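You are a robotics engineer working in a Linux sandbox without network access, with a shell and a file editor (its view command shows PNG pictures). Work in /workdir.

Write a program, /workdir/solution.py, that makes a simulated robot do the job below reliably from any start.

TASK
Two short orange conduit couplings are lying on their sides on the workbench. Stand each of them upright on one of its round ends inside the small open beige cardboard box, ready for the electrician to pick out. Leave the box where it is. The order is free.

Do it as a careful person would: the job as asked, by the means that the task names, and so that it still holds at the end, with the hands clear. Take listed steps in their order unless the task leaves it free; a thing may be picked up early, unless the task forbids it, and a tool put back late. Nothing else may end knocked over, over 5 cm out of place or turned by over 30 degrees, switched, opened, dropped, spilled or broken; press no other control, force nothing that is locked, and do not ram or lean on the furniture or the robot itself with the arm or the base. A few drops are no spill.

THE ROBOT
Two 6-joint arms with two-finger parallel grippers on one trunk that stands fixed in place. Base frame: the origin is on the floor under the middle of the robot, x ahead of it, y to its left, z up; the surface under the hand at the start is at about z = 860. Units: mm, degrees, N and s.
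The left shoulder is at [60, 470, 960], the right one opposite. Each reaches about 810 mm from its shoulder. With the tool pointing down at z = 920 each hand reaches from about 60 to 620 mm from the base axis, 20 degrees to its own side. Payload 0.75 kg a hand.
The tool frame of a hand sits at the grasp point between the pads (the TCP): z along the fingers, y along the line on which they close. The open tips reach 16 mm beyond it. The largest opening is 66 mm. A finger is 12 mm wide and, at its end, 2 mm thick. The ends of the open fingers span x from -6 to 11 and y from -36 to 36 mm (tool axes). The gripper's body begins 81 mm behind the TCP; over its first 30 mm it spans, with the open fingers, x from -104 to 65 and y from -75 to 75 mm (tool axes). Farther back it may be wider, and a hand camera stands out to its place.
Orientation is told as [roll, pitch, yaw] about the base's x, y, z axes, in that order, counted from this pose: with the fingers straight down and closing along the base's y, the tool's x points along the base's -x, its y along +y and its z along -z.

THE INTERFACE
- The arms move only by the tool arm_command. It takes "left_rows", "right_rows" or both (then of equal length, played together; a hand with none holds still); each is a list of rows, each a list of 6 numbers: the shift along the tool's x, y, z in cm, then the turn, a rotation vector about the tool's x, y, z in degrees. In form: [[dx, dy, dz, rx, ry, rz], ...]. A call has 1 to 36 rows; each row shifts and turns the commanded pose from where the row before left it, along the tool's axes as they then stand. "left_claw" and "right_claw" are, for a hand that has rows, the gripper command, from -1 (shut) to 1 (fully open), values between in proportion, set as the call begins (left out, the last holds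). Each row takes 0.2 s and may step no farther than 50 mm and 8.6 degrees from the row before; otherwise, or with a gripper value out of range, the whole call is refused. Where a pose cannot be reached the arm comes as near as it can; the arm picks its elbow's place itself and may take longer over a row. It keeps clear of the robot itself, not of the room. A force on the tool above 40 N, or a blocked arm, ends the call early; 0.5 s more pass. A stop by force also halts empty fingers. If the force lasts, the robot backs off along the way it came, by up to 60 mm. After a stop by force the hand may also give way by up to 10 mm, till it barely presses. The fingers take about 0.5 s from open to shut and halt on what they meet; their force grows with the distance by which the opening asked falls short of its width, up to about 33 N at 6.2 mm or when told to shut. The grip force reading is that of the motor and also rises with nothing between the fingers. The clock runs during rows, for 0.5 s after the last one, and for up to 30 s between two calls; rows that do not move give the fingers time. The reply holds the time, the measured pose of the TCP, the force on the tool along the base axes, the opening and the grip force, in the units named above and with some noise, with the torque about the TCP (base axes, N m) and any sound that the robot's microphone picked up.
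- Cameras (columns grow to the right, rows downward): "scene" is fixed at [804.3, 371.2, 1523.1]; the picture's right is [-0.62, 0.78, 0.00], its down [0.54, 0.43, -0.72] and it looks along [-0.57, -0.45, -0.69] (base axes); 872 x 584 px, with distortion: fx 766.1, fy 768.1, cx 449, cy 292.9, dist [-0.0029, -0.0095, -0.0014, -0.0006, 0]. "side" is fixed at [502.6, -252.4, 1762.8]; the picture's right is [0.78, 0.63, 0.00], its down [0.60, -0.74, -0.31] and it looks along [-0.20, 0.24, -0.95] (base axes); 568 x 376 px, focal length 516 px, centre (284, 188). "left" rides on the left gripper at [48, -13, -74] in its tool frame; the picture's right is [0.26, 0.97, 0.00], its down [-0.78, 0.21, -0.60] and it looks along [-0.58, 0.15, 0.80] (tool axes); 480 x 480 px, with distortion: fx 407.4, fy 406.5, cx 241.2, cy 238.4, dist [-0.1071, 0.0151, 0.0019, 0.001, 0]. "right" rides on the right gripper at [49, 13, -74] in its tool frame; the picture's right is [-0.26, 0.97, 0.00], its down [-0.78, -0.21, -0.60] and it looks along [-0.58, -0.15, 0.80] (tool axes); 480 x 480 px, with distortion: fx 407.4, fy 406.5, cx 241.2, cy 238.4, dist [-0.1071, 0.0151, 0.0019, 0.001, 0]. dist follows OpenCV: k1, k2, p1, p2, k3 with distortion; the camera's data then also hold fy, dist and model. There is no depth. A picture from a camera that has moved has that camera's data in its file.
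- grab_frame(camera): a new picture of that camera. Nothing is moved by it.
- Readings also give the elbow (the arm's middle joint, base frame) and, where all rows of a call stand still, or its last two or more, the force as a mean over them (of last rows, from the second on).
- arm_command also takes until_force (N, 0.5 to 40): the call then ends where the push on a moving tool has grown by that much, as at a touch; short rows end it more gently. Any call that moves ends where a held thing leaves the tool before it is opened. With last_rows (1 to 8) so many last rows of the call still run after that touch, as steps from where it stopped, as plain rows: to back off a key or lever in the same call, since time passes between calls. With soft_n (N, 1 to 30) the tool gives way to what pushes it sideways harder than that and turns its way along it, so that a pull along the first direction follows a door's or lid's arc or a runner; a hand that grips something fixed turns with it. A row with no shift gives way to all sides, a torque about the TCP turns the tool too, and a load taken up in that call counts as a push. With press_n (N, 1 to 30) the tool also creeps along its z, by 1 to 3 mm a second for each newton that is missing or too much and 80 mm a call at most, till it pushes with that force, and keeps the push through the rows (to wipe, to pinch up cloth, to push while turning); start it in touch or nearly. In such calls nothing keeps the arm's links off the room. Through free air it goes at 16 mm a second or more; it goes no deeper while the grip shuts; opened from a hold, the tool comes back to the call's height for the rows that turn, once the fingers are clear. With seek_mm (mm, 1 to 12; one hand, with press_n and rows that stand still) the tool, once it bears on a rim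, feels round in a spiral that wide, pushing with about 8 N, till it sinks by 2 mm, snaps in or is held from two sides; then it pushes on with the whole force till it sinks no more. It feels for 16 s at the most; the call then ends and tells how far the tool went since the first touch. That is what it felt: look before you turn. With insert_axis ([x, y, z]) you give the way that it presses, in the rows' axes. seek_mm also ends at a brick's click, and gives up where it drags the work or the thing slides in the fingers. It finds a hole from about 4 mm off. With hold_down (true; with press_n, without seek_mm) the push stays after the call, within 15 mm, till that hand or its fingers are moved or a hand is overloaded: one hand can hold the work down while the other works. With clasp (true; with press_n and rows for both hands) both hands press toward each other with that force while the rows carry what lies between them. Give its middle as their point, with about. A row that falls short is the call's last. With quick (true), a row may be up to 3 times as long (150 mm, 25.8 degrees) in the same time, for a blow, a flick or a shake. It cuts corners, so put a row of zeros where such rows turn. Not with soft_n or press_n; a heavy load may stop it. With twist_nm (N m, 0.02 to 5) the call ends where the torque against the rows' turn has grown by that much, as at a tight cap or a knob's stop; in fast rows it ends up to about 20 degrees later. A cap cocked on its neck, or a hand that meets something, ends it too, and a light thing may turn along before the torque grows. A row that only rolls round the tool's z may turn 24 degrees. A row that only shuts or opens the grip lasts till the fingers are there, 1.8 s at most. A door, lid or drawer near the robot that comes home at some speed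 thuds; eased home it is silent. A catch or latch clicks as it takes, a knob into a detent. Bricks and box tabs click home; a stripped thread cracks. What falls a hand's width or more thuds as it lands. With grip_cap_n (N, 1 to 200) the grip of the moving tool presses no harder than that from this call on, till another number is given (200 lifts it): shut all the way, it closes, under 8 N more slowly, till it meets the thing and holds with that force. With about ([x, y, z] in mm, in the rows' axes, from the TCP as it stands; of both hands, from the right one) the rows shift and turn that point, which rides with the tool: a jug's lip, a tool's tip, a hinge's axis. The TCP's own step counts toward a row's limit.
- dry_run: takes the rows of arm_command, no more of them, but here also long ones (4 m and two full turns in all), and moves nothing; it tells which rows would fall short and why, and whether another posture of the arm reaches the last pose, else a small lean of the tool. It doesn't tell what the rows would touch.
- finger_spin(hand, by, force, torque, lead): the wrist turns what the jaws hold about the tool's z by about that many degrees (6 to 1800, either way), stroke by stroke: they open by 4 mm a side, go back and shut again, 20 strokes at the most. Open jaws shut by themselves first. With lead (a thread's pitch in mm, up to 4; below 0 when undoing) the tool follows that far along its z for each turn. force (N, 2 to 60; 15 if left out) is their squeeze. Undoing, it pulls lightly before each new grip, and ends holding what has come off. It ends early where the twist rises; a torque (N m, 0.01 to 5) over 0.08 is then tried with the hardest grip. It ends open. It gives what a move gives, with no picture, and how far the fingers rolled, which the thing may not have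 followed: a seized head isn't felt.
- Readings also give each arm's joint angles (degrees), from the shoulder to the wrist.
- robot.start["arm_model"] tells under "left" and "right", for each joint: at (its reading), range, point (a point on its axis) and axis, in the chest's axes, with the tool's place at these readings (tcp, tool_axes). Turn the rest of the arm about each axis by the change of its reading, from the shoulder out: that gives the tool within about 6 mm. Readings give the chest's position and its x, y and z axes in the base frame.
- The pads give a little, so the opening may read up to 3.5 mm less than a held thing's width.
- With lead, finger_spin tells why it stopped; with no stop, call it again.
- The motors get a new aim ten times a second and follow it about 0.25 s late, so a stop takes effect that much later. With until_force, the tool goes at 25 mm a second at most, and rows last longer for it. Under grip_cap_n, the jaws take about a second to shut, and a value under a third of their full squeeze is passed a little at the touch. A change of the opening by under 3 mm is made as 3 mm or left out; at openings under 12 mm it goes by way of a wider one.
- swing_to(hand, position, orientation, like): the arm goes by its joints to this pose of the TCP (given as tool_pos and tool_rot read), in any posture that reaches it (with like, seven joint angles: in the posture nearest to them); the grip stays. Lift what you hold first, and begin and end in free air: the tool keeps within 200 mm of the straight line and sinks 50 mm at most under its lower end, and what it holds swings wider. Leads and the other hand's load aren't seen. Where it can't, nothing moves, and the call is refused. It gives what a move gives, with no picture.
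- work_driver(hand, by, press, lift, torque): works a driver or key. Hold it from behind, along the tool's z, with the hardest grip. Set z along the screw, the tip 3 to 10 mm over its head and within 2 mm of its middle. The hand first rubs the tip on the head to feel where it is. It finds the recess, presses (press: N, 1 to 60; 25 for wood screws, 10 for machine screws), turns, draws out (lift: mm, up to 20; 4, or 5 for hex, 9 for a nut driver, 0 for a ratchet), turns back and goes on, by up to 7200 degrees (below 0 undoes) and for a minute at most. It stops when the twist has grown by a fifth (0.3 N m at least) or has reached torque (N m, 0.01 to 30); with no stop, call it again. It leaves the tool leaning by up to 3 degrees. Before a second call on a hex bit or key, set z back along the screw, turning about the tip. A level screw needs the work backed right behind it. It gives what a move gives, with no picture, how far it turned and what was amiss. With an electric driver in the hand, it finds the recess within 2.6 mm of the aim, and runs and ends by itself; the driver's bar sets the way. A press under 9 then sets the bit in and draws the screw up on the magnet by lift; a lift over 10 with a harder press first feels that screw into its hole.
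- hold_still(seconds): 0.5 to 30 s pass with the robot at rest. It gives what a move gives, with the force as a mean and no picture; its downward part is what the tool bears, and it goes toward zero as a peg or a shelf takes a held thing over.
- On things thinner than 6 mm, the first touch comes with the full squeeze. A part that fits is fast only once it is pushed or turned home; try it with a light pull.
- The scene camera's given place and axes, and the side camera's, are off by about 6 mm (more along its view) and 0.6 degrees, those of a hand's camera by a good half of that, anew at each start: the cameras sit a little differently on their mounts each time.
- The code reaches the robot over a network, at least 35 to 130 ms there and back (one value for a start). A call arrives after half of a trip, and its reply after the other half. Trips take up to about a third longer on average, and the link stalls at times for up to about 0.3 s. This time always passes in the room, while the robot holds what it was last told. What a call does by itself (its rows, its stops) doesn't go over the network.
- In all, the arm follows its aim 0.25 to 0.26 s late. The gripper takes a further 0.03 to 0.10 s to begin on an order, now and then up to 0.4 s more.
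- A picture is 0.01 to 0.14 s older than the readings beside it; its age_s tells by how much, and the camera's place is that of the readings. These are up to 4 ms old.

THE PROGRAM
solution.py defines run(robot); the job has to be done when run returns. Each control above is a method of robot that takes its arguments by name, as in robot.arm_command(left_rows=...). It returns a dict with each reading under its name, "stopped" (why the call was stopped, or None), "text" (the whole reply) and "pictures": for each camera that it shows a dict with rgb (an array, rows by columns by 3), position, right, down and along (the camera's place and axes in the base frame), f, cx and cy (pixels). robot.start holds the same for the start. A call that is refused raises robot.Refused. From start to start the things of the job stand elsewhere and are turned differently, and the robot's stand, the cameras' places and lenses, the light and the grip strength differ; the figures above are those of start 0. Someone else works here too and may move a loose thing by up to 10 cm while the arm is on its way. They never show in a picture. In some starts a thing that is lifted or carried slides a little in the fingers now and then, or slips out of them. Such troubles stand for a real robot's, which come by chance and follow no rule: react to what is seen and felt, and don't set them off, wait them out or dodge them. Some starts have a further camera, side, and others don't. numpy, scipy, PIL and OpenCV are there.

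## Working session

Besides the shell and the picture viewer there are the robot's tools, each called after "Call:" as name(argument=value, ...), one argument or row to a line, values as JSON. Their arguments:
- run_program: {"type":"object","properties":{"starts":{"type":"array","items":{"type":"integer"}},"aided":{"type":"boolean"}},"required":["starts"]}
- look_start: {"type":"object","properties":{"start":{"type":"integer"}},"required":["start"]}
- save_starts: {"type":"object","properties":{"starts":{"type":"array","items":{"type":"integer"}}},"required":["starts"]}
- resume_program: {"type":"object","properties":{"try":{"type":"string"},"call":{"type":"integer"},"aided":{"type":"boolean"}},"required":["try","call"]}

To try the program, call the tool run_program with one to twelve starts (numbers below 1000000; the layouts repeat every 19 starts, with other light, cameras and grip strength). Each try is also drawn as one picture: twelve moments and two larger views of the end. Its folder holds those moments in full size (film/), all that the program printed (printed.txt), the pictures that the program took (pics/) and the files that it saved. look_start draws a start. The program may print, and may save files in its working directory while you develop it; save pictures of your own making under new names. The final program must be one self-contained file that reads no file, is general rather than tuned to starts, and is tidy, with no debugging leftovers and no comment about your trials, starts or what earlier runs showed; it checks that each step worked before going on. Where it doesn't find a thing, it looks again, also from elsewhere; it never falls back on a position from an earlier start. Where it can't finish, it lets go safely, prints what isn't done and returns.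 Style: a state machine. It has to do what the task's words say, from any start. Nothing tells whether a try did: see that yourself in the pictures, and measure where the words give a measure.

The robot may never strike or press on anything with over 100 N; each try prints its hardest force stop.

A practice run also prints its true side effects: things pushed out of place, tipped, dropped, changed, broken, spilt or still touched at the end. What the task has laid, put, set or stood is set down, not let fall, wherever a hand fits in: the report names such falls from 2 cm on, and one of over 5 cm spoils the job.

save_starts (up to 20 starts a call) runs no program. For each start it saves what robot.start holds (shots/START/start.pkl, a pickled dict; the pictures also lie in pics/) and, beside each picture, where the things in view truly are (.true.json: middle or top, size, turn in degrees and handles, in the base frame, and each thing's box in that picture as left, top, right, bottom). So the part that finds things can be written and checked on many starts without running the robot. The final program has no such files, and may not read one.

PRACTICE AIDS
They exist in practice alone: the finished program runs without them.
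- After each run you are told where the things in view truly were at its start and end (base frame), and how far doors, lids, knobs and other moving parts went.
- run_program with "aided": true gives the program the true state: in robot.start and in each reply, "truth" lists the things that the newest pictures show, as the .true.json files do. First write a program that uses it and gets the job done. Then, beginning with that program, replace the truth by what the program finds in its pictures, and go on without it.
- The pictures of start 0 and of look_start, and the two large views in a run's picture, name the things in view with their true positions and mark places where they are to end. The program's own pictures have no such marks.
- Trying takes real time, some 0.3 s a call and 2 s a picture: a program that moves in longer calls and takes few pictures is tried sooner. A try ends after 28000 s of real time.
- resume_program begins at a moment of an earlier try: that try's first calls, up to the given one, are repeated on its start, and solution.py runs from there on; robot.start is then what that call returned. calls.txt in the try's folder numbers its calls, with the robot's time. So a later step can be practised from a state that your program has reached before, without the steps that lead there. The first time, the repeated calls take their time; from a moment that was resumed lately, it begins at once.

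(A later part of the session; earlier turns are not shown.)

```bash
cd /workdir && sed -n 730,1290p solution.py
```

```text
def covered(view, couplings, margin):
    """Mask of the picture's parts that these couplings take up."""
    mask = np.zeros(view.grey.shape, np.uint8)
    for coupling in couplings:
        if view.faces(coupling.centre, -40):
            polygon = np.rint(silhouette(view, coupling)).astype(np.int32)
            cv2.fillConvexPoly(mask, polygon, 1)
            cv2.polylines(mask, [polygon], True, 1,
                          int(2 * margin / mm_per_pixel(view, coupling.centre)) + 3)
    return mask > 0


def outline(view, coupling, box, others):
    """The edge of the orange round a coupling, and which of its points nothing can be hiding."""
    contours, _ = cv2.findContours(view.orange.astype(np.uint8), cv2.RETR_EXTERNAL,
                                   cv2.CHAIN_APPROX_NONE)
    pixels = np.vstack([np.zeros((0, 2), int)] + [c[:, 0] for c in contours if len(c) > 12])
    near = covered(view, [coupling], 7.0) & ~covered(view, others, 1.0)
    near &= ~ndimage.binary_dilation(view.fingers, iterations=2)
    pixels = pixels[near[pixels[:, 1], pixels[:, 0]]]
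    pixels = pixels[::len(pixels) // 70 + 1]
    if len(pixels) < 10:
        return None
    light = np.pad(view.grey[1:-1, 1:-1] > DARK, 1).astype(np.uint8) | view.orange
    light[[0, -1]] = light[:, [0, -1]] = 0
    clear = cv2.erode(light, np.ones((7, 7)))[pixels[:, 1], pixels[:, 0]] > 0
    if box:
        depth = (coupling.centre - view.t) @ view.R[:, 2]
        points = view.t + view.rays(pixels) @ view.R.T * depth
        clear &= ~box.hides(view.t, points - 6 * UP)
    return pixels, clear


def fit_coupling(make, start, views, box=None, others=(), spread=None):
    """Fit make(x) to the orange outlines; returns the coupling and what is left of the misfit."""
    x = start = np.array(start, float)
    for softness in (3.0, 1.0):
        edges = [(view, outline(view, make(x), box, others)) for view in views
                 if view.faces(make(x).centre, -40)]
        edges = [(view, *edge) for view, edge in edges if edge]
        if not edges:
            return make(x), np.inf

        def misfit(x):
            coupling, parts = make(x), []
            for view, pixels, clear in edges:
                scale = mm_per_pixel(view, coupling.centre)
                off = (beyond(silhouette(view, coupling), pixels) + EDGE_PIXELS) * scale
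                loss = np.log1p((off / softness / np.hypot(0.7 * scale, 0.45)) ** 2)
                parts.append(np.sign(off) * np.sqrt(loss * np.where(clear | (off > 0), 1, 0.08)))
            return np.concatenate(parts + ([] if spread is None else [(x - start) / spread]))

        step = least_squares(lambda d: misfit(x + d - 100), np.full(len(x), 100.0),
                             diff_step=1e-3, xtol=1e-4, ftol=1e-3, max_nfev=25)
        x = x + step.x - 100
    return make(x), np.mean(step.fun ** 2)


def fit_resting(coupling, views, box, others):
    """Fit a coupling that lies or stands on the bench or on the floor of the box."""
    level = FLOOR_Z if box and box.contains(coupling.centre) else BENCH_Z
    if coupling.upright:
        return fit_coupling(lambda x: standing(*x, level), coupling.centre[:2], views, box, others)
    return fit_coupling(lambda x: lying(*x, level), [*coupling.centre[:2], heading(coupling.axis)],
                        views, box, others)


def fit_free(coupling, views, box, others):
    """Fit a coupling that may lean on something."""
    across = frame_along(coupling.axis, UP)[:, :2]
    return fit_coupling(lambda x: Coupling(x[:3], from_vector(across @ x[3:]) @ coupling.axis),
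                        [*coupling.centre, 0, 0], views, box, others, spread=[8, 8, 8, 20, 20])


def fit_outlines(coupling, views, box, others):
    """The pose that explains the outlines best; one that seems to stand may lie after all."""
    guesses = [lying(*coupling.centre[:2], yaw) for yaw in range(0, 180, 45) if coupling.upright]
    fits = [fit_resting(guess, views, box, others) for guess in [coupling] + guesses]
    resting, misfit = min(fits, key=lambda fit: fit[1])
    leaning, least = fit_free(resting, views, box, others)
    return leaning if least < 0.6 * misfit - 0.1 else resting


def bore_edge(coupling, end, shifts):
    """Rings of points just outside and just inside the edge of the bore at one end, shifted."""
    return [coupling.rings([end * LENGTH / 2], BORE + out, 24) + shifts[:, None]
            for out in (1.1, -1.1)]


def brighter(view, points, others):
    """How clearly the red at some points outshines that at others, from -1 to 1."""
    rise = view.sample(view.log[..., 0], points) - view.sample(view.log[..., 0], others)
    return rise / np.hypot(rise, 0.2)


def fit_mouth(near, reach, views, box, others):
    """The standing coupling whose light rim round its dark bore shows near a place, if any."""
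    level = FLOOR_Z if box and box.contains(near) else BENCH_Z
    best = standing(*near[:2], level)
    for reach, step in ((reach, 1.0), (1, 0.25)):
        across = np.arange(-reach, reach + step, step)
        shifts = np.column_stack(combinations(across, across, [-2, 0, 2]))
        rim, bore = bore_edge(best, 1, shifts)
        contrasts = [(view.sample(view.orange, rim) * brighter(view, rim, bore)).mean(1)
                     for view in views]
        free = np.all([other.distance(best.centre + shifts) > 5 for other in others], 0)
        k = (free * np.maximum(contrasts, 0).sum(0)).argmax()
        best = standing(*(best.centre + shifts[k])[:2], level)
    contrasts = np.array(contrasts)[:, k]
    return best if (contrasts > 0.45).sum() >= 2 and not is_gone(best, views, box, 0.24) else None


def fit_lean(coupling, view):
    """A standing coupling with its true axis, if both ends of its bore show in a view."""
    across = np.arange(-14, 14.1, 0.5)
    shifts = np.column_stack(combinations(across, across, [0]))
    rim, bore = bore_edge(coupling, 1, shifts)
    mouth = (view.sample(view.orange, rim) * brighter(view, rim, bore)).mean(1)
    top = coupling.centre + shifts[mouth.argmax()] + LENGTH / 2 * UP
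    wall, floor = bore_edge(coupling, -1, shifts)
    sights = wall - view.t
    visible = norm(view.t + sights * (top - view.t)[2] / sights[..., 2:] - top) < BORE - 0.7
    foot = (visible * brighter(view, wall, floor)).sum(1) / np.maximum(visible.sum(1), 8)
    axis = top - (coupling.centre + shifts[foot.argmax()] - LENGTH / 2 * UP)
    if min(mouth.max(), foot.max()) < 0.85 or not view.is_steep(top, 0.97):
        return coupling
    return Coupling(top - axis / 2, axis / norm(axis))


def edge_contrast(view, redness, coupling, band):
    """How much redder the picture is just inside a coupling's outline than just outside."""
    polygon = silhouette(view, coupling)
    edges = np.roll(polygon, -1, 0) - polygon
    ends = np.cumsum(norm(edges))
    along = np.linspace(0, ends[-1], 80, endpoint=False)
    k = np.searchsorted(ends, along, side="right")
    ways = edges[k] / norm(edges[k])[:, None]
    pixels = polygon[k] + edges[k] + ways * (along - ends[k])[:, None]
    out = band * ways[:, ::-1] * [1, -1]
    inside, outside = cv2.remap(redness, np.float32([pixels - out, pixels + out]), None,
                                cv2.INTER_LINEAR)
    return np.mean((inside - outside) / np.hypot(inside - outside, 0.2))


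def fit_held(grasp, view):
    """Where the coupling now sits between the fingers, from the hand's own camera."""
    sight = (grasp.centre - view.arm.mount[0]) * [1, 0, 1]
    axes = frame_along(sight / norm(sight), [1.0, 0.0, 0.0])
    spread = np.array([5, 1.5, 4, 2, 7, 2])     # likely shifts and turns
    pose = view.arm.pose(view.q)

    def slid(x):
        shift, swing = np.split(x * spread, 2)
        return Coupling(grasp.centre + axes @ shift, from_vector(swing) @ grasp.axis)

    def cost(x):
        return (0.06 * np.log1p(x ** 2).sum()
                - edge_contrast(view, redness, slid(x).moved(*pose), band))

    starts = np.column_stack(combinations(np.arange(-3, 3.1, 0.5), [0], [-1.5, 0, 1.5], [0],
                                          range(-4, 5), [0]))
    for band in (10, 4, 2):
        redness = blurred(view.log[..., 0] - view.log[..., 1], band / 3)
        fit = descend(cost, min(starts, key=cost), 0.4)
        starts = [fit.x, np.zeros(6)]
    fit.x[2] *= 0.6     # apparent size is only a weak cue to distance
    return centred(slid(fit.x), grasp)


def colour_shares(points, view, box, taken):
    """For sets of points, the shares that look orange and that plainly do not."""
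    bare = view.sample(view.wood & ~taken, points)
    if box:
        bare = bare * ~box.hides(view.t, points.reshape(-1, 3)).reshape(bare.shape)
    return view.sample(view.orange & ~taken, points).mean(1), bare.mean(1)


def is_seen(coupling, views, box, others=()):
    """Whether the pictures bear out a coupling at this place."""
    shares = np.array([colour_shares(coupling.filling()[None], view, box,
                                     covered(view, others, 0.0)) for view in views])
    orange, bare = shares[..., 0].T
    return orange.max() > 0.3 and bare.sum() < 0.12 * orange.sum()


def sightings(coupling, views):
    return sum(view.sample(view.orange, coupling.filling()[None]).mean() > 0.25 for view in views)


def is_gone(coupling, views, box, share=0.15):
    """Whether any picture shows bare bench where the coupling should be."""
    points = coupling.filling()[None]
    return any(colour_shares(points, view, box, np.False_)[1][0] > share for view in views)


def search_couplings(views, box, known, count):
    """The known couplings, and rough poses of others wherever the views agree on orange."""
    grid = Grid(3.0, WORK_AREA)
    found, tried = list(known), list(known)
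    shapes = [standing(0, 0)] + [lying(0, 0, yaw) for yaw in range(0, 180, 15)]
    shifts = np.column_stack(combinations(range(-24, 25, 4), range(-24, 25, 4), [0]))
    for _ in range(count + 3):
        taken = [covered(view, tried, 2.0) for view in views]
        votes = sum(view.sample(view.orange & ~mask, grid.points(BENCH_Z + height))
                    for view, mask in zip(views, taken) for height in (12, 24, 38))
        votes = blurred(votes, 2.5)
        if len(found) == count or votes.max() < 0.8:
            break
        places = np.append(grid.place(np.unravel_index(votes.argmax(), votes.shape)), 0) + shifts
        points = np.vstack([shape.filling() + places[:, None] for shape in shapes])
        shares = [colour_shares(points, view, box, mask) for view, mask in zip(views, taken)
                  if view.faces(places.mean(0) + BENCH_Z * UP, -150)]
        score = sum(orange - 1.5 * bare for orange, bare in shares)
        shape, place = divmod(score.argmax(), len(places))
        guess = shapes[shape].moved(places[place], np.eye(3))
        guess = fit_resting(guess, views, box, found)[0]
        tried.append(guess)
        if is_seen(guess, views, box, found) or is_seen(fit_free(guess, views, box, found)[0],
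                                                        views, box, found):
            found.append(guess)
    return found


def find_couplings(views, box, count=COUPLINGS):
    """Up to so many couplings that the pictures show, those standing in the box first."""
    boxed = []
    while box and len(boxed) < count:
        coupling = fit_mouth(box.centre, 32, views, box, boxed)
        if not coupling or not box.contains(coupling.centre):
            break
        boxed.append(coupling)
    found = search_couplings(views, box, boxed, count)
    for i in range(len(boxed), len(found)):
        others = found[:i] + found[i + 1:]
        found[i] = (fit_mouth(found[i].centre, 12, views, box, others)
                    or fit_outlines(found[i], views, box, others))
    return found


# ------------------------------------------------------------------ the bench

def grain_agreement(views, box, grid):
    """For each cell, how many views show wood, and how many of them show the same grain."""
    fine = Grid(grid.step / 3)
    points, masks, grains = fine.points(BENCH_Z), [], []
    corners = np.vstack([box.corners(BOX_INNER + BOX_WALL + 2, z) for z in (0, BOX_SIZE[2])])
    for view in views:
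        mask = view.sample(view.wood, points) * view.is_steep(points)
        shadow = view.t + (corners - view.t) * (BENCH_Z - view.t[2]) / (corners - view.t)[:, 2:]
        cells = (shadow[:, 1::-1] - fine.origin[::-1]) / fine.step
        cv2.fillConvexPoly(mask, cv2.convexHull(cells.astype(np.int32)), 0)
        mask = blurred(mask, 1.5) > 0.97
        grey = view.sample(view.grey, points) * mask
        sharp, soft = (blurred(grey, s) / (blurred(mask, s) + 1e-4) for s in (0.8, 3.0))
        grain = (sharp - soft) * mask
        masks.append(mask)
        grains.append(grain / np.sqrt(blurred(grain ** 2, 3) + 1e-5))
    total, agreeing = sum(grains), 0
    for grain, mask in zip(grains, masks):
        rest = total - grain
        power = blurred(grain ** 2, 4) * blurred(rest ** 2, 4)
        agreeing = agreeing + mask * (blurred(grain * rest, 4) > 0.45 * np.sqrt(power + 0.05))
    return sum(masks)[::3, ::3], agreeing[::3, ::3]


def within_edges(bare, watched, grid):
    """The cells inside every long straight line at which the bare wood is seen to end."""
    inside = np.ones(bare.shape, bool)
    for angle in np.radians(np.arange(0, 360, 1.5)):
        out = grid.x * np.cos(angle) + grid.y * np.sin(angle)
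        edge = np.sort(out[bare])[:-20].max(initial=-np.inf)
        if (out[bare & watched] > edge - 12).sum() * grid.step ** 2 > 8 * 200:
            inside &= out < edge - 6
    return inside


class Bench:
    """Height map of the other things on the bench, carved by every sight of bare wood."""

    STEP, TALLEST, WOODEN_HEIGHT = 4.0, 80.0, 36.0

    def __init__(self, views, box, couplings):
        self.grid = grid = Grid(self.STEP)
        floor = grid.points(BENCH_Z)
        wooden, agreeing = grain_agreement(views, box, grid)
        disputed = (wooden >= 3) & (agreeing <= 0.5 * wooden)
        plain = ndimage.binary_opening((agreeing >= 2) & ~disputed, np.ones((3, 3)))
        under = np.min([box.distance(floor)] + [c.distance(floor) for c in couplings], 0) < 13
        watching = sum(view.sample(~view.fingers, floor) * view.is_steep(floor) for view in views)
        top = within_edges(plain, ndimage.binary_erosion(watching > 1.9, iterations=5), grid)

        levels = np.arange(self.STEP / 2, self.TALLEST, self.STEP)
        voxels = np.vstack([grid.points(BENCH_Z + z) for z in levels])
        empty, witnesses = np.zeros(voxels.shape[:2], bool), 0
        for view in views:
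            bare = view.wood | covered(view, couplings, 1.0)
            bare = ndimage.binary_opening(bare, np.ones((7, 7)))
            pixels = np.column_stack(combinations(*map(range, bare.shape))[::-1])
            cells = (view.on_level(pixels, BENCH_Z)[:, :2] - grid.origin) / self.STEP
            expected = ndimage.map_coordinates(top, cells.T, order=0).reshape(bare.shape)
            verdict = view.sample(np.dstack([bare, expected & ~bare & ~view.fingers]), voxels) > 0.9
            empty |= verdict[..., 0]
            witnesses = witnesses + verdict[..., 1]
        solid = ~empty.reshape(len(levels), *top.shape)
        solid = np.logical_and.accumulate(solid) | solid & (witnesses.reshape(solid.shape) >= 2)
        solid[levels < self.WOODEN_HEIGHT] |= ndimage.binary_opening(disputed, np.ones((4, 4)))
        solid = np.logical_or.accumulate((solid & top & ~under)[::-1])[::-1]
        solid = np.pad(solid, ((0, 6), (0, 0), (0, 0)))
        self.field = (ndimage.distance_transform_edt(~solid) - 0.5) * self.STEP
        free = ndimage.binary_closing(plain | under, iterations=3) & top & ~solid[0]
        self.room = ndimage.distance_transform_edt(free) * self.STEP

    def room_at(self, points):
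        """How far the bare bench reaches round points."""
        cells = (points[:, :2] - self.grid.origin) / self.STEP
        return ndimage.map_coordinates(self.room, cells.T, order=1)

    def distance(self, points):
        """Distance from points to the other things."""
        height = (points[..., 2] - BENCH_Z) / self.STEP - 0.5
        cells = np.moveaxis((points[..., :2] - self.grid.origin) / self.STEP, -1, 0)
        above = np.maximum(height - (len(self.field) - 1), 0) * self.STEP
        within = ndimage.map_coordinates(self.field, [height, *cells], order=1, mode="nearest")
        return within + above


# ------------------------------------------------------------------- planning

def side_grasp(lean):
    """A coupling in the tool frame, held near its upper end, leaning from the tool's axis."""
    axis = turn(1, lean) @ -UP
    depth = np.interp(abs(lean), [40, 60], [8, 18])
    return Coupling(GRIP_POINT - (LENGTH / 2 - depth) * axis, axis)


END_GRASP = Coupling(GRIP_POINT, np.array([0.0, 1.0, 0.0]))
TIP_GRASPS = [Coupling(GRIP_POINT + [x, 0, 7], np.array([1.0, 0.0, 0.0])) for x in (-11, 0, 11)]
GRASPS = [side_grasp(sign * lean) for lean in (12, 20, 26, 31, 36, 41, 46, 51, 56, 65, 78)
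          for sign in (-1, 1)] + [side_grasp(0), side_grasp(90), END_GRASP] + TIP_GRASPS


def held_width(grasp):
    return LENGTH if abs(grasp.axis[1]) > 0.7 else 2 * RADIUS


def centred(seen, planned):
    """A coupling between open fingers, as it will sit once they have shut on it."""
    flat = np.array([1.0, 0.0, 1.0])
    axis = planned.axis if held_width(planned) == LENGTH else seen.axis * flat
    return Coupling(seen.centre * flat, axis * np.sign(axis @ planned.axis) / norm(axis))


def way_up(R):
    """Shift for each mm of height on the steepest line in the plane between the fingers."""
    way = UP - R[..., 2:, 1] * R[..., 1]
    return way / way[..., 2:]


def strain(room, least, ample):
    """The cost of a clearance: none if ample, prohibitive below the least."""
    lack = np.maximum(ample - room, 0) / (ample - least)
    return np.where(lack > 1, np.inf, 2.5 * lack ** 2)


@dataclass
class Move:
    """A tool pose at which an arm has a coupling, resting at a place, in a grasp."""
    cost: float
    arm: Arm
    grasp: Coupling
    place: Coupling
    p: np.ndarray
    R: np.ndarray

    def above(self, height):
        return self.p + height * way_up(self.R)

    @property
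    def hovering(self):
        """The joint position from which the hand goes down to this pose."""
        return self.arm.solve(self.above(HOVER), self.R)

    def regripped(self, grasp):
        """The same move for a slightly different grasp."""
        slip = np.cross(grasp.axis, self.grasp.axis)
        R = self.R @ from_vector(np.degrees(slip))
        return replace(self, grasp=grasp, p=self.place.centre - R @ grasp.centre, R=R)


class Surroundings:
    """Everything that a hand has to keep clear of."""

    def __init__(self, bench=None, box=None, couplings=(), squeeze=0.0):
        self.bench, self.box, self.couplings, self.squeeze = bench, box, couplings, squeeze

    def clearances(self, arm, p, R, opening, boxed=False, held=None):
        """Least distances of hand poses to the bench top, other things, box and couplings."""
        centres, radii = arm.shape(opening)
        if held:
            centres, radii = np.vstack([centres, held.rims()]), np.pad(radii, (0, 48))
        points = p[:, None] + centres @ transposed(R)
        height = points[..., 2] - BENCH_Z
        far = np.full(height.shape, np.inf)
        things = self.bench.distance(points) if self.bench else height - Bench.TALLEST
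        box = (self.box.room_inside if boxed else self.box.distance)(points) if self.box else far
        distances = [height, np.where(radii > 0, np.minimum(things, height - 2), things), box,
                     np.min([far] + [c.distance(points) for c in self.couplings], 0)]
        return np.array([(distance - radii).min(1) for distance in distances])

    def in_box(self, place):
        return self.box.contains(place.centre)

    def moves(self, arm, grasp, places):
        """For each of some like places, the roomiest way to have the coupling there."""
        boxed = self.in_box(places[0])
        ahead = turn(2, self.box.yaw)[:, 0]
        frames = np.array([[frame_along(sign * place.axis, ahead if place.upright else UP)
                            for sign in (1, -1)] for place in places])
        R = (frames[:, :, None] @ turn(2, np.arange(0, 360, 10.0))
             @ frame_along(grasp.axis, -UP).T).reshape(len(places), -1, 3, 3)
        p = np.array([place.centre for place in places])[:, None] - R @ grasp.centre
        cost = np.full(R.shape[:2], np.inf)
        cant = 0.52 if boxed and not places[0].upright else 0.1     # of the line of closing
        k = np.nonzero((R[..., 2, 2] < -0.35) & (abs(R[..., 2, 1]) < cant))
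        q, above = arm.solve(p[k], R[k]), arm.solve(p[k] + HOVER * way_up(R[k]), R[k])
        fits = arm.allows(q) & arm.allows(above)
        k, q, above = (k[0][fits], k[1][fits]), q[fits], above[fits]
        if len(q):
            opening = held_width(grasp) + 2 * (BOX_GAP if boxed else BENCH_GAP)
            top, things, box, couplings = self.clearances(arm, p[k], R[k], opening, boxed)
            joints = np.minimum(np.minimum(q, above) - arm.low, arm.high - np.maximum(q, above))
            cost[k] = (0.4 * strain(top, 0, 3) + strain(things, 2 - self.squeeze / 2, 16)
                       + (strain(box, -3 - self.squeeze / 4, 5) if boxed
                          else strain(box, -3 - self.squeeze, 14))
                       + strain(couplings, -self.squeeze, 6)
                       + 0.15 * strain(joints, 0, 15).sum(1) + 0.002 * abs(q[:, 3])
                       + 0.15 * (1 + R[k][:, 2, 2]))
        return [Move(cost[i, j], arm, grasp, places[i], p[i, j], R[i, j])
                for i, j in enumerate(cost.argmin(1))]

    def eased(self, move):
        """The move, ending up to 5 mm short where the opening fingers would shove the box."""
        if not self.in_box(move.place):
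            return move
        p, R = move.above(np.arange(6.0)[:, None]), np.tile(move.R, (6, 1, 1))
        room = self.clearances(move.arm, p, R, held_width(move.grasp) + 2 * BOX_GAP, True)[2]
        return replace(move, p=p[np.minimum(room, 1.5).argmax()])

    def roomiest_opening(self, move):
        """The opening that leaves as much room round the fingers as between them."""
        def room(gap):
            opening = width + 2 * gap
            clearances = self.clearances(move.arm, move.p[None], move.R[None], opening, boxed)
            return min(gap, clearances[1:].min() + 2.5) + (-0.1 if boxed else 0.001) * gap

        width, boxed = held_width(move.grasp), self.in_box(move.place)
        return width + 2 * max(np.arange(BOX_GAP, 10.1, 0.5), key=room)

    def route(self, arm, goal, opening, held=None):
        """A joint path to the goal, raised at the shoulder wherever something is in the way."""
        line = np.linspace(arm.q, goal, 25)
        p, R = arm.pose(line)
        count = max(norm(np.diff(p, axis=0)).sum() / 18, abs(goal - arm.q).max() / 7,
                    norm(to_vector(transposed(R[:-1]) @ R[1:])).sum() / 7)
        line = np.linspace(arm.q, goal, int(count) + 2)
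        lifts = np.arange(0, 30, 0.75)[:, None] * np.eye(6)[1]
        p, R = arm.pose((line[:, None] - lifts).reshape(-1, 6))
        room = self.clearances(arm, p, R, opening, held=held)
        room[0] -= BOX_SIZE[2]      # stay above the box wherever someone may have put it
        room = room.min(0).reshape(len(line), -1)
        ends = np.minimum(np.arange(len(line)), np.arange(len(line))[::-1])
        wanted = np.minimum(min(room[0, 0], room[-1, 0]) - 1 + 4 * ends, 20)
        need = lifts[(room >= wanted[:, None]).argmax(1), 1]
        steps = abs(np.arange(len(line))[:, None] - np.arange(len(line)))
        need = (need - 1.2 * np.maximum(steps - 1, 0)).max(1)
        path = line - need[:, None] * np.eye(6)[1]
        return [*(path if need[0] else path[1:]), *([goal] if need[-1] else [])]


class Planner:
    """The cheapest chain of pick-and-place steps from any resting place into the box."""

    STEP_COST = 1.0

    def __init__(self, arms, surroundings):
        self.arms, self.around = arms, surroundings
        slots, slot_costs = self.slots()
        spots = self.spots()
        self.groups = [slots, [standing(*xy) for xy in spots],
                       [lying(*xy, yaw) for xy in spots[:16] for yaw in range(0, 180, 30)]]
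        self.groups = [group for group in self.groups if group]
        self.options = [(arm, grasp) for arm in arms for grasp in GRASPS]
        costs = np.array([[move.cost for move in self.moves(*option)] for option in self.options])
        staging = np.array([place.centre for group in self.groups for place in group])[len(slots):]
        detour = (0.001 * norm(staging[:, :2] - surroundings.box.xy)
                  + 0.3 * strain(surroundings.bench.room_at(staging), 0, 90))
        self.to_go = np.append(slot_costs, np.full(len(staging), np.inf))
        shallow = np.array([norm(np.cross(grasp.centre - GRIP_POINT, grasp.axis))
                            for _, grasp in self.options])
        for _ in range(4):
            self.onward = self.STEP_COST + 0.4 * shallow + (costs + self.to_go).min(1)
            self.to_go[len(slots):] = detour + (costs + self.onward[:, None]).min(0)[len(slots):]
        if any(surroundings.in_box(c) and not c.upright for c in surroundings.couplings):
            self.to_go[:len(slots)] = np.inf    # not while the other one lies in the box

    def moves(self, arm, grasp):
        return [move for group in self.groups for move in self.around.moves(arm, grasp, group)]

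    def spots(self):
        """Places on the bare bench, well apart, where a coupling can be set down for a new grip."""
        around = self.around
        points = Grid(12.0).points(BENCH_Z + RADIUS).reshape(-1, 3)
        room = np.min([around.bench.room_at(points), around.box.distance(points)]
                      + [c.distance(points) - 10 for c in around.couplings], 0)
        reach = np.array([norm((points - arm.shoulder)[:, :2]) for arm in self.arms])
        merit = (np.minimum(room, 70) - 0.1 * norm(points[:, :2] - around.box.xy)
                 - 0.3 * np.maximum(reach.min(0) - 560, 0))
        usable = (room > 36) & (reach.min(0) < 700)
        spots = []
        while usable.any() and len(spots) < 30:
            spots.append(points[np.where(usable, merit, -np.inf).argmax(), :2])
            usable &= norm(points[:, :2] - spots[-1]) > 40
        return spots

    @staticmethod
    def free_slots(around):
        """Places on the box's floor, and the cost of their nearness to walls and couplings."""
        limit = BOX_INNER - RADIUS - 5
        xy = np.column_stack(combinations(np.linspace(-1, 1, 7), np.linspace(-1, 1, 5))) * limit
        points = around.box.world(np.column_stack([xy, np.full(len(xy), BOX_WALL + RADIUS)]))
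        costs = 0.5 * strain((BOX_INNER - RADIUS - abs(xy)).min(1), 1, 7)
        for coupling in around.couplings:
            costs = costs + strain(coupling.distance(points) - RADIUS, 1.5, 9)
        free = np.isfinite(costs)
        return [standing(*point[:2], FLOOR_Z) for point in points[free]], costs[free]

    def slots(self):
        """Free slots; while the box is empty, each also bears the cost of the next coupling."""
        around = self.around
        slots, costs = self.free_slots(around)
        if not any(around.in_box(coupling) for coupling in around.couplings):
            upright = [move for arm in self.arms for grasp in GRASPS if grasp.axis[2] < -0.75
                       for move in around.moves(arm, grasp, slots)]
            upright = sorted(upright, key=lambda move: move.cost)
            options = list({(move.arm, id(move.grasp)): (move.arm, move.grasp)
                            for move in upright}.values())[:3]
            for i, slot in enumerate(slots):
                then = Surroundings(around.bench, around.box, [slot], around.squeeze)
                left, tight = self.free_slots(then)
                later = [move.cost + cost for option in options if left
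                         for move, cost in zip(then.moves(*option, left), tight)]
                costs[i] += min(later + [20.0])
        return slots, costs

    def pick(self, coupling, failed):
        """The grip with which to start on this coupling; those that failed on it come last."""
        moves = [self.around.moves(*option, [coupling])[0] for option in self.options]
        for move, onward in zip(moves, self.onward):
            move.cost += onward + 1.5 * sum(
                old.arm is move.arm and norm(old.p - move.p) < 12
                and norm(to_vector(old.R.T @ move.R)) < 12 for old in failed)
```

```bash
cd /workdir && sed -n 1290,1760p solution.py
```

```text
                and norm(to_vector(old.R.T @ move.R)) < 12 for old in failed)
        return min(moves, key=lambda move: move.cost)

    def place(self, arm, grasp):
        """Where to set down a coupling that is held like this."""
        here = arm.pose()[0]
        return min((replace(move, cost=move.cost + to_go + 0.0005 * norm(move.p - here))
                    for move, to_go in zip(self.moves(arm, grasp), self.to_go)),
                   key=lambda move: move.cost)


# -------------------------------------------------------------------- the job

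class Stuck(Exception):
    """An arm cannot be brought out of the way."""


class Job:
    """The state machine: each state is a method that returns the next one."""

    MOST_PICKS, MOST_SETBACKS, MOST_VIEWS = 18, 20, 30
    SQUEEZES = (0.0, 5.0, 12.0)     # how much of the usual clearance may be given up
    # calibration views: forearm twist, wrist roll, distance, and which part of the bench
    SURVEY = ((0, 140, 320, 1), (-35, 90, 240, 0), (35, 30, 320, -1),
              (-30, -30, 240, 1), (35, -90, 320, 0), (-20, -140, 280, -1))

    def __init__(self, robot):
        self.robot = robot
        self.arms = [Arm(robot, "left"), Arm(robot, "right")]
        self.calibration = Calibration(self.arms)
        self.active = None          # the arm that is out over the bench
        self.held = None            # the coupling in that arm's hand, in the tool frame
        self.window = None          # the way its camera sees past that coupling
        self.bench = self.box = self.planner = self.doubted = None
        self.move = self.taken = None       # the move in hand, and the last grip
        self.couplings = []         # those at rest
        self.survey_views, self.failed = [], []
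        self.picks = self.setbacks = 0
        self.leeway = 0.0           # clearance given up after grips that led nowhere
        self.trouble = ""

    def run(self):
        state = self.calibrate
        while state:
            try:
                state = state()
            except (self.robot.Refused, Stuck, ValueError, cv2.error) as why:
                state = self.broken_off(state, why)
        done = len(self.finished()) if self.box else 0
        if done < COUPLINGS or self.trouble:
            print(f"Not done: {done} of {COUPLINGS} couplings stand in the box; {self.trouble}.")
        else:
            print("Both couplings stand upright in the box.")

    def setback(self, trouble, state, weight=1):
        """Note what went wrong; go on with a state unless too much has gone wrong."""
        self.trouble = trouble
        self.setbacks += weight
        return state if self.setbacks < self.MOST_SETBACKS else self.give_up

    def broken_off(self, state, why):
        """The state with which to start afresh after one that could not be completed."""
        if state == self.give_up:
            return None
        afresh = self.carry if self.held else self.locate if self.survey_views else self.calibrate
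        return self.setback(f"the step '{state.__name__}' broke off ({why})", afresh, 5)

    def finished(self):
        return [c for c in self.couplings if c.upright and self.box.contains(c.centre)
                and c.centre[2] < FLOOR_Z + LENGTH / 2 + 6]

    def waiting(self):
        return [c for c in self.couplings if not any(c is done for done in self.finished())]

    def replan(self, others, squeeze=0.0):
        around = Surroundings(self.bench, self.box, others, squeeze + self.leeway)
        self.planner = Planner(self.arms, around)

    # moving

    def travel(self, arm, goal):
        """Bring one arm to a joint position, the other one being out of the way."""
        if self.active not in (None, arm):
            self.park()
        self.active = arm
        around = Surroundings(self.bench, self.box, self.couplings)
        return arm.follow(around.route(arm, goal, arm.width, self.held))

    def park(self):
        if self.active and not any(self.travel(self.active, Arm.PARKED) for _ in range(3)):
            raise Stuck("an arm is held back")
        self.active = None

    def lower(self, move, slack):
        """Go down from the hovering pose, in stages; False if something is in the way."""
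        arm = move.arm
        if not arm.settle(move.above(HOVER), move.R):
            return False
        for height in (36.0, 7.0):
            p = move.above(height)
            if not arm.slide(p, move.R) or arm.pose()[0][2] > p[2] + 6:
                return False
            if not arm.settle(p, move.R, weights=(1, 1, 0.3)):
                return False
        for _ in range(3):
            if not arm.slide(move.p, move.R):
                return False
            if arm.pose()[0][2] < move.p[2] + 1.0:
                break
        return arm.pose()[0][2] < move.p[2] + slack

    def rise(self, move):
        """Go back up to the hovering height."""
        p, R = move.arm.pose()
        return move.arm.slide(p + max(move.p[2] + HOVER - p[2], 0) * way_up(move.R), R)

    def release(self):
        """Let go of the coupling at the place of the current move and draw the fingers out."""
        self.active.open_to(self.planner.around.roomiest_opening(self.move))
        self.held = None
        self.couplings.append(self.move.place)
        self.rise(self.move)

    # looking

    def scene_view(self):
        view = View(self.robot.grab_frame(camera="scene")["pictures"]["scene"])
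        view.place(self.calibration.scene_error)
        return view

    def fixed_views(self):
        """A new picture of the scene camera, if that could be calibrated."""
        trusted = any(view.arm is None for view in self.calibration.trusted_views())
        return [self.without_held(self.scene_view())] if trusted else []

    def without_held(self, view):
        if self.held:
            hidden = covered(view, [self.held.moved(*self.active.pose())], 5.0)
            view.orange, view.wood = view.orange & ~hidden, view.wood & ~hidden
        return view

    def shows(self, view, point):
        """Whether a view looks down on a point with nothing dark in the way."""
        patch = point + np.column_stack(combinations([-12, 0, 12], [-12, 0, 12], [0]))
        if self.box and self.box.contains(point):
            patch = np.vstack([self.box.corners(BOX_INNER + out, BOX_SIZE[2]) for out in (1.5, 6)])
        steep = view.is_steep(point, 0.7 if view.arm else 0.4)
        near = not view.arm or norm(view.t - point) < 430
        return steep and near and view.sample(view.wood | view.orange, patch[None]).mean() > 0.7

    def viewpoints(self, arm, target):
        """Joint positions, lines of sight and distances from which a hand sees a target."""
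        azimuth, tilt, roll, distance = combinations(
            heading(target - arm.shoulder) + np.arange(-60, 61, 15), np.arange(0, 61, 10),
            np.arange(-180, 180, 15), [200, 240, 280, 320, 370])
        R = tool_axes(azimuth, tilt, roll)
        sight = R @ arm.mount[1] @ (self.window if self.held else turn(0, 5)[:, 2])
        p = target - sight * distance[:, None] - R @ arm.mount[0]
        q = arm.solve(p, R)
        k = np.flatnonzero(arm.allows(q) & (sight[:, 2] < -0.62) & (q[:, 0] > 12) & (q[:, 2] > 48))
        k = k[Surroundings().clearances(arm, p[k], R[k], FULL_OPENING, held=self.held).min(0) > 22]
        return q[k], sight[k], distance[k]

    def look_from(self, arm, q):
        if not self.held and arm.width < FULL_OPENING - 3:
            self.travel(arm, q)
            arm.open_to(FULL_OPENING)
        else:
            self.travel(arm, q)
        return self.without_held(arm.look())

    def best_view(self, point, drawback):
        """A picture of a point from close by, along a line of sight with little drawback."""
        choices = []
        for arm in [self.active] if self.held else self.arms:
            q, sight, distance = self.viewpoints(arm, point)
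            cost = (drawback(sight) + 0.08 * distance + 0.1 * abs(q - arm.q).max(1)
                    + 18 * (arm is not self.active))
            choices += [(cost.min(), arm, q[cost.argmin()])] if len(q) else []
        return self.look_from(*min(choices, key=lambda choice: choice[0])[1:]) if choices else None

    def inspect(self, point, views, count):
        """Add pictures of a point from new directions until so many views show it."""
        def drawback(sight):
            novelty = np.degrees(np.arccos(np.clip(sight @ np.transpose(used), -1, 1))).min(1)
            return 300 * np.maximum(sight[:, 2] + 0.85, 0) - np.minimum(novelty, 38)

        tried = []
        for _ in range(count + 1):
            showing = [view for view in views if self.shows(view, point)]
            used = [(point - view.t) / norm(point - view.t) for view in showing + tried] + [UP]
            view = len(showing) < count and self.best_view(point, drawback)
            if not view:
                return
            tried.append(view)
            views.append(view)

    def search_points(self):
        """Places all over the part of the bench within reach."""
        points = Grid(120.0, (290, 780, -400, 400)).points(BENCH_Z).reshape(-1, 3)
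        return list(points[self.bench.room_at(points) > 0] if self.bench else points)

    def observe(self, views):
        """Find the box and the resting couplings, looking from as many places as it takes."""
        def unshown(point):
            return sum(self.shows(view, point) for view in views) < 2

        def apart(point, others):
            return all(norm(point - other) > 25 for other in others)

        count = COUPLINGS - bool(self.held)
        wanted = expected = [thing.centre for thing in self.couplings + [self.box] if thing]
        visited, elsewhere = [], self.search_points()
        while len(views) < self.MOST_VIEWS / (2 if self.held else 1):
            for point in wanted:
                self.inspect(point, views, 2)
            visited += wanted
            box = find_box(views, self.box)
            self.box = box if box.sure else self.box
            guesses = find_couplings(views, box if box.sure else None, count)
            self.couplings = [c for c in guesses if sightings(c, views) >= 2]
            found = [thing.centre for thing in guesses + ([box] if box.evidence > 0.3 else [])]
            wanted = [point for point in found if apart(point, visited) and unshown(point)]
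            if wanted:
                continue
            if box.sure and len(self.couplings) == count:
                return True
            missed = [point for point in expected if apart(point, found)] or [BENCH_MIDDLE]
            elsewhere = sorted(filter(unshown, elsewhere), key=lambda p: norm(p - missed).min())
            if not elsewhere:
                break
            self.inspect(elsewhere.pop(0), views, 2)
            views[:] = [view for view in views if view.arm] + self.fixed_views()
        self.doubted = None
        return False

    def unmoved(self, views):
        """Whether these pictures still show everything where it was last seen."""
        box = find_box(views, self.box)
        excused = (rim_edges(self.box, views)[1].min() < 0.5 / len(views)
                   and not self.box.contains(self.move.place.centre))
        moved = (not (self.box.near(box) if box.sure else excused)
                 or any(is_gone(coupling, views, self.box) for coupling in self.couplings))
        if moved and self.doubted:      # a doubt that a closer look has dispelled counts only once
            box, couplings = self.doubted
            moved = not (box.near(self.box) and len(couplings) == len(self.couplings)
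                         and all(any(a.near(b) for b in couplings) for a in self.couplings))
        self.doubted = (self.box, list(self.couplings)) if moved else None
        return not moved

    def feel_and_see_grasp(self):
        """Update the held coupling's pose; returns the hand's view, or None if it is empty."""
        arm = self.active
        if abs(arm.width - held_width(self.held)) > 5:
            return None
        view = arm.look()
        self.held = fit_held(self.held, view)
        self.window = view.window(covered(view, [self.held.moved(*arm.pose())], 5.0))
        return self.without_held(view)

    # states

    def calibrate(self):
        """Look at the bench from many postures, and work out the errors of arms and cameras."""
        if not self.calibration.views:
            for arm in self.arms:
                arm.anchor()
                arm.follow([np.append(arm.q[0], Arm.PARKED[1:]), Arm.PARKED])
            self.calibration.add(self.scene_view())
        cells = Grid(5.0, (240, 800, -400, 400)).points(BENCH_Z)
        wood = sum(view.sample(view.wood, cells) for view in self.calibration.views) > 0.9
        wood = ndimage.binary_erosion(wood, iterations=2)
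        for arm in self.arms:
            within = norm((cells - arm.shoulder)[..., :2]) < 720
            bare = cells[within & wood if (within & wood).sum() > 400 else within]
            spread, axes = np.linalg.eigh(np.cov(bare.T))
            sideways = axes[:, 2] * np.sqrt(spread[2]) * np.sign(axes[1, 2]) * arm.side
            for twist, roll, wish, offset in self.SURVEY:
                offset = np.roll([1, 0, -1], self.setbacks)[1 - offset]
                q, sight, distance = self.viewpoints(arm, bare.mean(0) + offset * sideways)
                cost = (abs(q[:, 3] - twist) + 0.5 * abs(q[:, 5] - roll) + 40 * sight[:, 2]
                        + 0.2 * abs(distance - wish))
                if len(q):
                    self.calibration.add(self.look_from(arm, q[cost.argmin()]))
        self.calibration.solve()
        if any(len(self.calibration.trusted_views(arm)) < 4 for arm in self.arms):
            return self.setback("the cameras could not be calibrated", self.calibrate, 5)
        self.survey_views = self.calibration.trusted_views()
        box = find_box(self.survey_views)
        self.box = box if box.sure else None
        self.couplings = find_couplings(self.survey_views, self.box)
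        return self.locate

    def locate(self):
        """Find everything in new pictures; what seems to lie in the box gets a closer look."""
        views = self.fixed_views()
        complete = self.observe(views)
        if complete and any(self.box.contains(c.centre) for c in self.waiting()):
            self.inspect(self.box.centre, views, 4)
            complete = self.observe(views)
        if self.bench is None:
            self.survey_views += [view for view in views if view.arm]
        if not complete:
            return self.setback("not everything could be found", self.locate, 5)
        if len(self.finished()) == COUPLINGS:
            return self.verify
        return self.choose if self.bench else self.map_bench

    def map_bench(self):
        """See the surroundings of box and couplings from several sides, and map them."""
        for point in [thing.centre for thing in self.couplings + [self.box]]:
            self.inspect(point, self.survey_views, 5 + 2 * bool(self.bench))
        self.bench = Bench(self.survey_views, self.box, self.couplings)
        return self.choose

    def choose(self):
        """Plan the next pick; if a coupling has fallen over in the box, clear the box first."""
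        if self.picks >= self.MOST_PICKS:
            return self.setback("too many grips were needed", self.give_up)
        waiting = sorted(self.waiting(),
                         key=lambda c: (not c.upright, norm(c.centre[:2] - self.box.xy)))
        fallen = [c for c in waiting if self.box.contains(c.centre)]
        candidates = fallen + self.finished() if fallen else waiting
        for squeeze, coupling in product(self.SQUEEZES, candidates):
            self.replan([c for c in self.couplings if c is not coupling], squeeze)
            self.move = self.planner.pick(coupling, self.failed)
            if np.isfinite(self.move.cost):
                return self.reach
        return self.setback("no safe way to a coupling was found", self.map_bench, 5)

    def reach(self):
        """Hover over the coupling and check that nothing has been moved meanwhile."""
        move = self.move
        if not self.travel(move.arm, move.hovering):
            return self.setback("an arm was stopped on its way", self.locate)
        views = [move.arm.look()] + self.fixed_views()
        if not self.unmoved(views):
            return self.setback("things were moved", self.locate)
        move.arm.open_to(self.planner.around.roomiest_opening(move))
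        return self.take

    def take(self):
        """Go down round the coupling, grip it and lift it."""
        move, arm = self.move, self.move.arm
        opening = arm.width
        self.picks += 1
        if self.lower(move, 4.0):
            grasp = move.place.seen_from(*arm.pose())
            arm.grip()
            if abs(arm.width - held_width(move.grasp)) < 4.5:
                self.held, self.taken = centred(grasp, move.grasp), move
                self.couplings = [c for c in self.couplings if c is not move.place]
                self.rise(move)
                return self.carry
            arm.open_to(opening)
        self.failed.append(move)
        self.rise(move)
        return self.setback("a coupling could not be gripped", self.locate)

    def carry(self):
        """Bring the coupling over the best place for it, as it now sits in the hand."""
        arm = self.active
        if not self.feel_and_see_grasp():
            return self.lost
        move = self.planner.place(arm, self.held)
        if not np.isfinite(move.cost):
            self.failed.append(self.taken)
            return self.setback("there was no place to set a coupling down", self.put_back)
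        self.move = move
        if not self.travel(arm, move.hovering):
            return self.setback("an arm was stopped on its way", self.carry)
        return self.aim

    def aim(self):
        """Check the grasp and the place once more, just before going down."""
        view = self.feel_and_see_grasp()
        if not view:
            return self.lost
        views = [view] + self.fixed_views()
        if not self.unmoved(views):
            if not self.observe(views):
                return self.setback("not everything could be found", self.put_back, 2)
            self.replan(list(self.couplings))
            return self.setback("things were moved", self.carry)
        if not self.held.near(self.move.grasp):
            return self.setback("a coupling slid in the fingers", self.carry)
        self.move = self.move.regripped(self.held)
        return self.set_down

    def set_down(self):
        """Lower the coupling to its place, and let go."""
        self.move = self.planner.around.eased(self.move)
        if not self.lower(replace(self.move, p=self.move.p - 0.5 * UP), 8.0):
            self.rise(self.move)
            return self.setback("a coupling could not be set down", self.carry, 2)
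        self.release()
        if self.box.contains(self.move.place.centre):
            self.leeway = 0.0
        elif self.move.cost > self.taken.cost:
            self.leeway = min(self.leeway + 2.0, 6.0)
        return self.locate

    def put_back(self):
        """Return the coupling to where it was taken from."""
        self.move = self.taken.regripped(self.held)
        self.travel(self.active, self.move.hovering)
        return self.set_down

    def lost(self):
        """The hand is empty: let the coupling come to rest, then look for it."""
        arm = self.active
        below = self.held.moved(*arm.pose()).centre
        self.held = None
        self.couplings.append(lying(*below[:2], 0))
        self.robot.hold_still(seconds=2.0)
        return self.setback("a coupling slipped out of the fingers", self.locate)

    def verify(self):
        """Look straight down the bores: a coupling that has jammed askew is stood up anew."""
        between = np.mean([coupling.centre for coupling in self.couplings], 0)
        view = self.best_view(between, lambda sight: 400 * norm(sight[:, :2]))
        if view:
            self.couplings = [fit_lean(coupling, view) for coupling in self.couplings]
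        if self.waiting():
            return self.setback("a coupling stands askew", self.choose, 4)
        return self.finish

    def finish(self):
        self.park()
        self.trouble = ""

    def give_up(self):
        """Set down whatever is held and take the hands away."""
        if self.held:
            self.put_back()
            self.lower(self.move, 8.0)
            self.release()
        self.park()


def run(robot):
    Job(robot).run()
```

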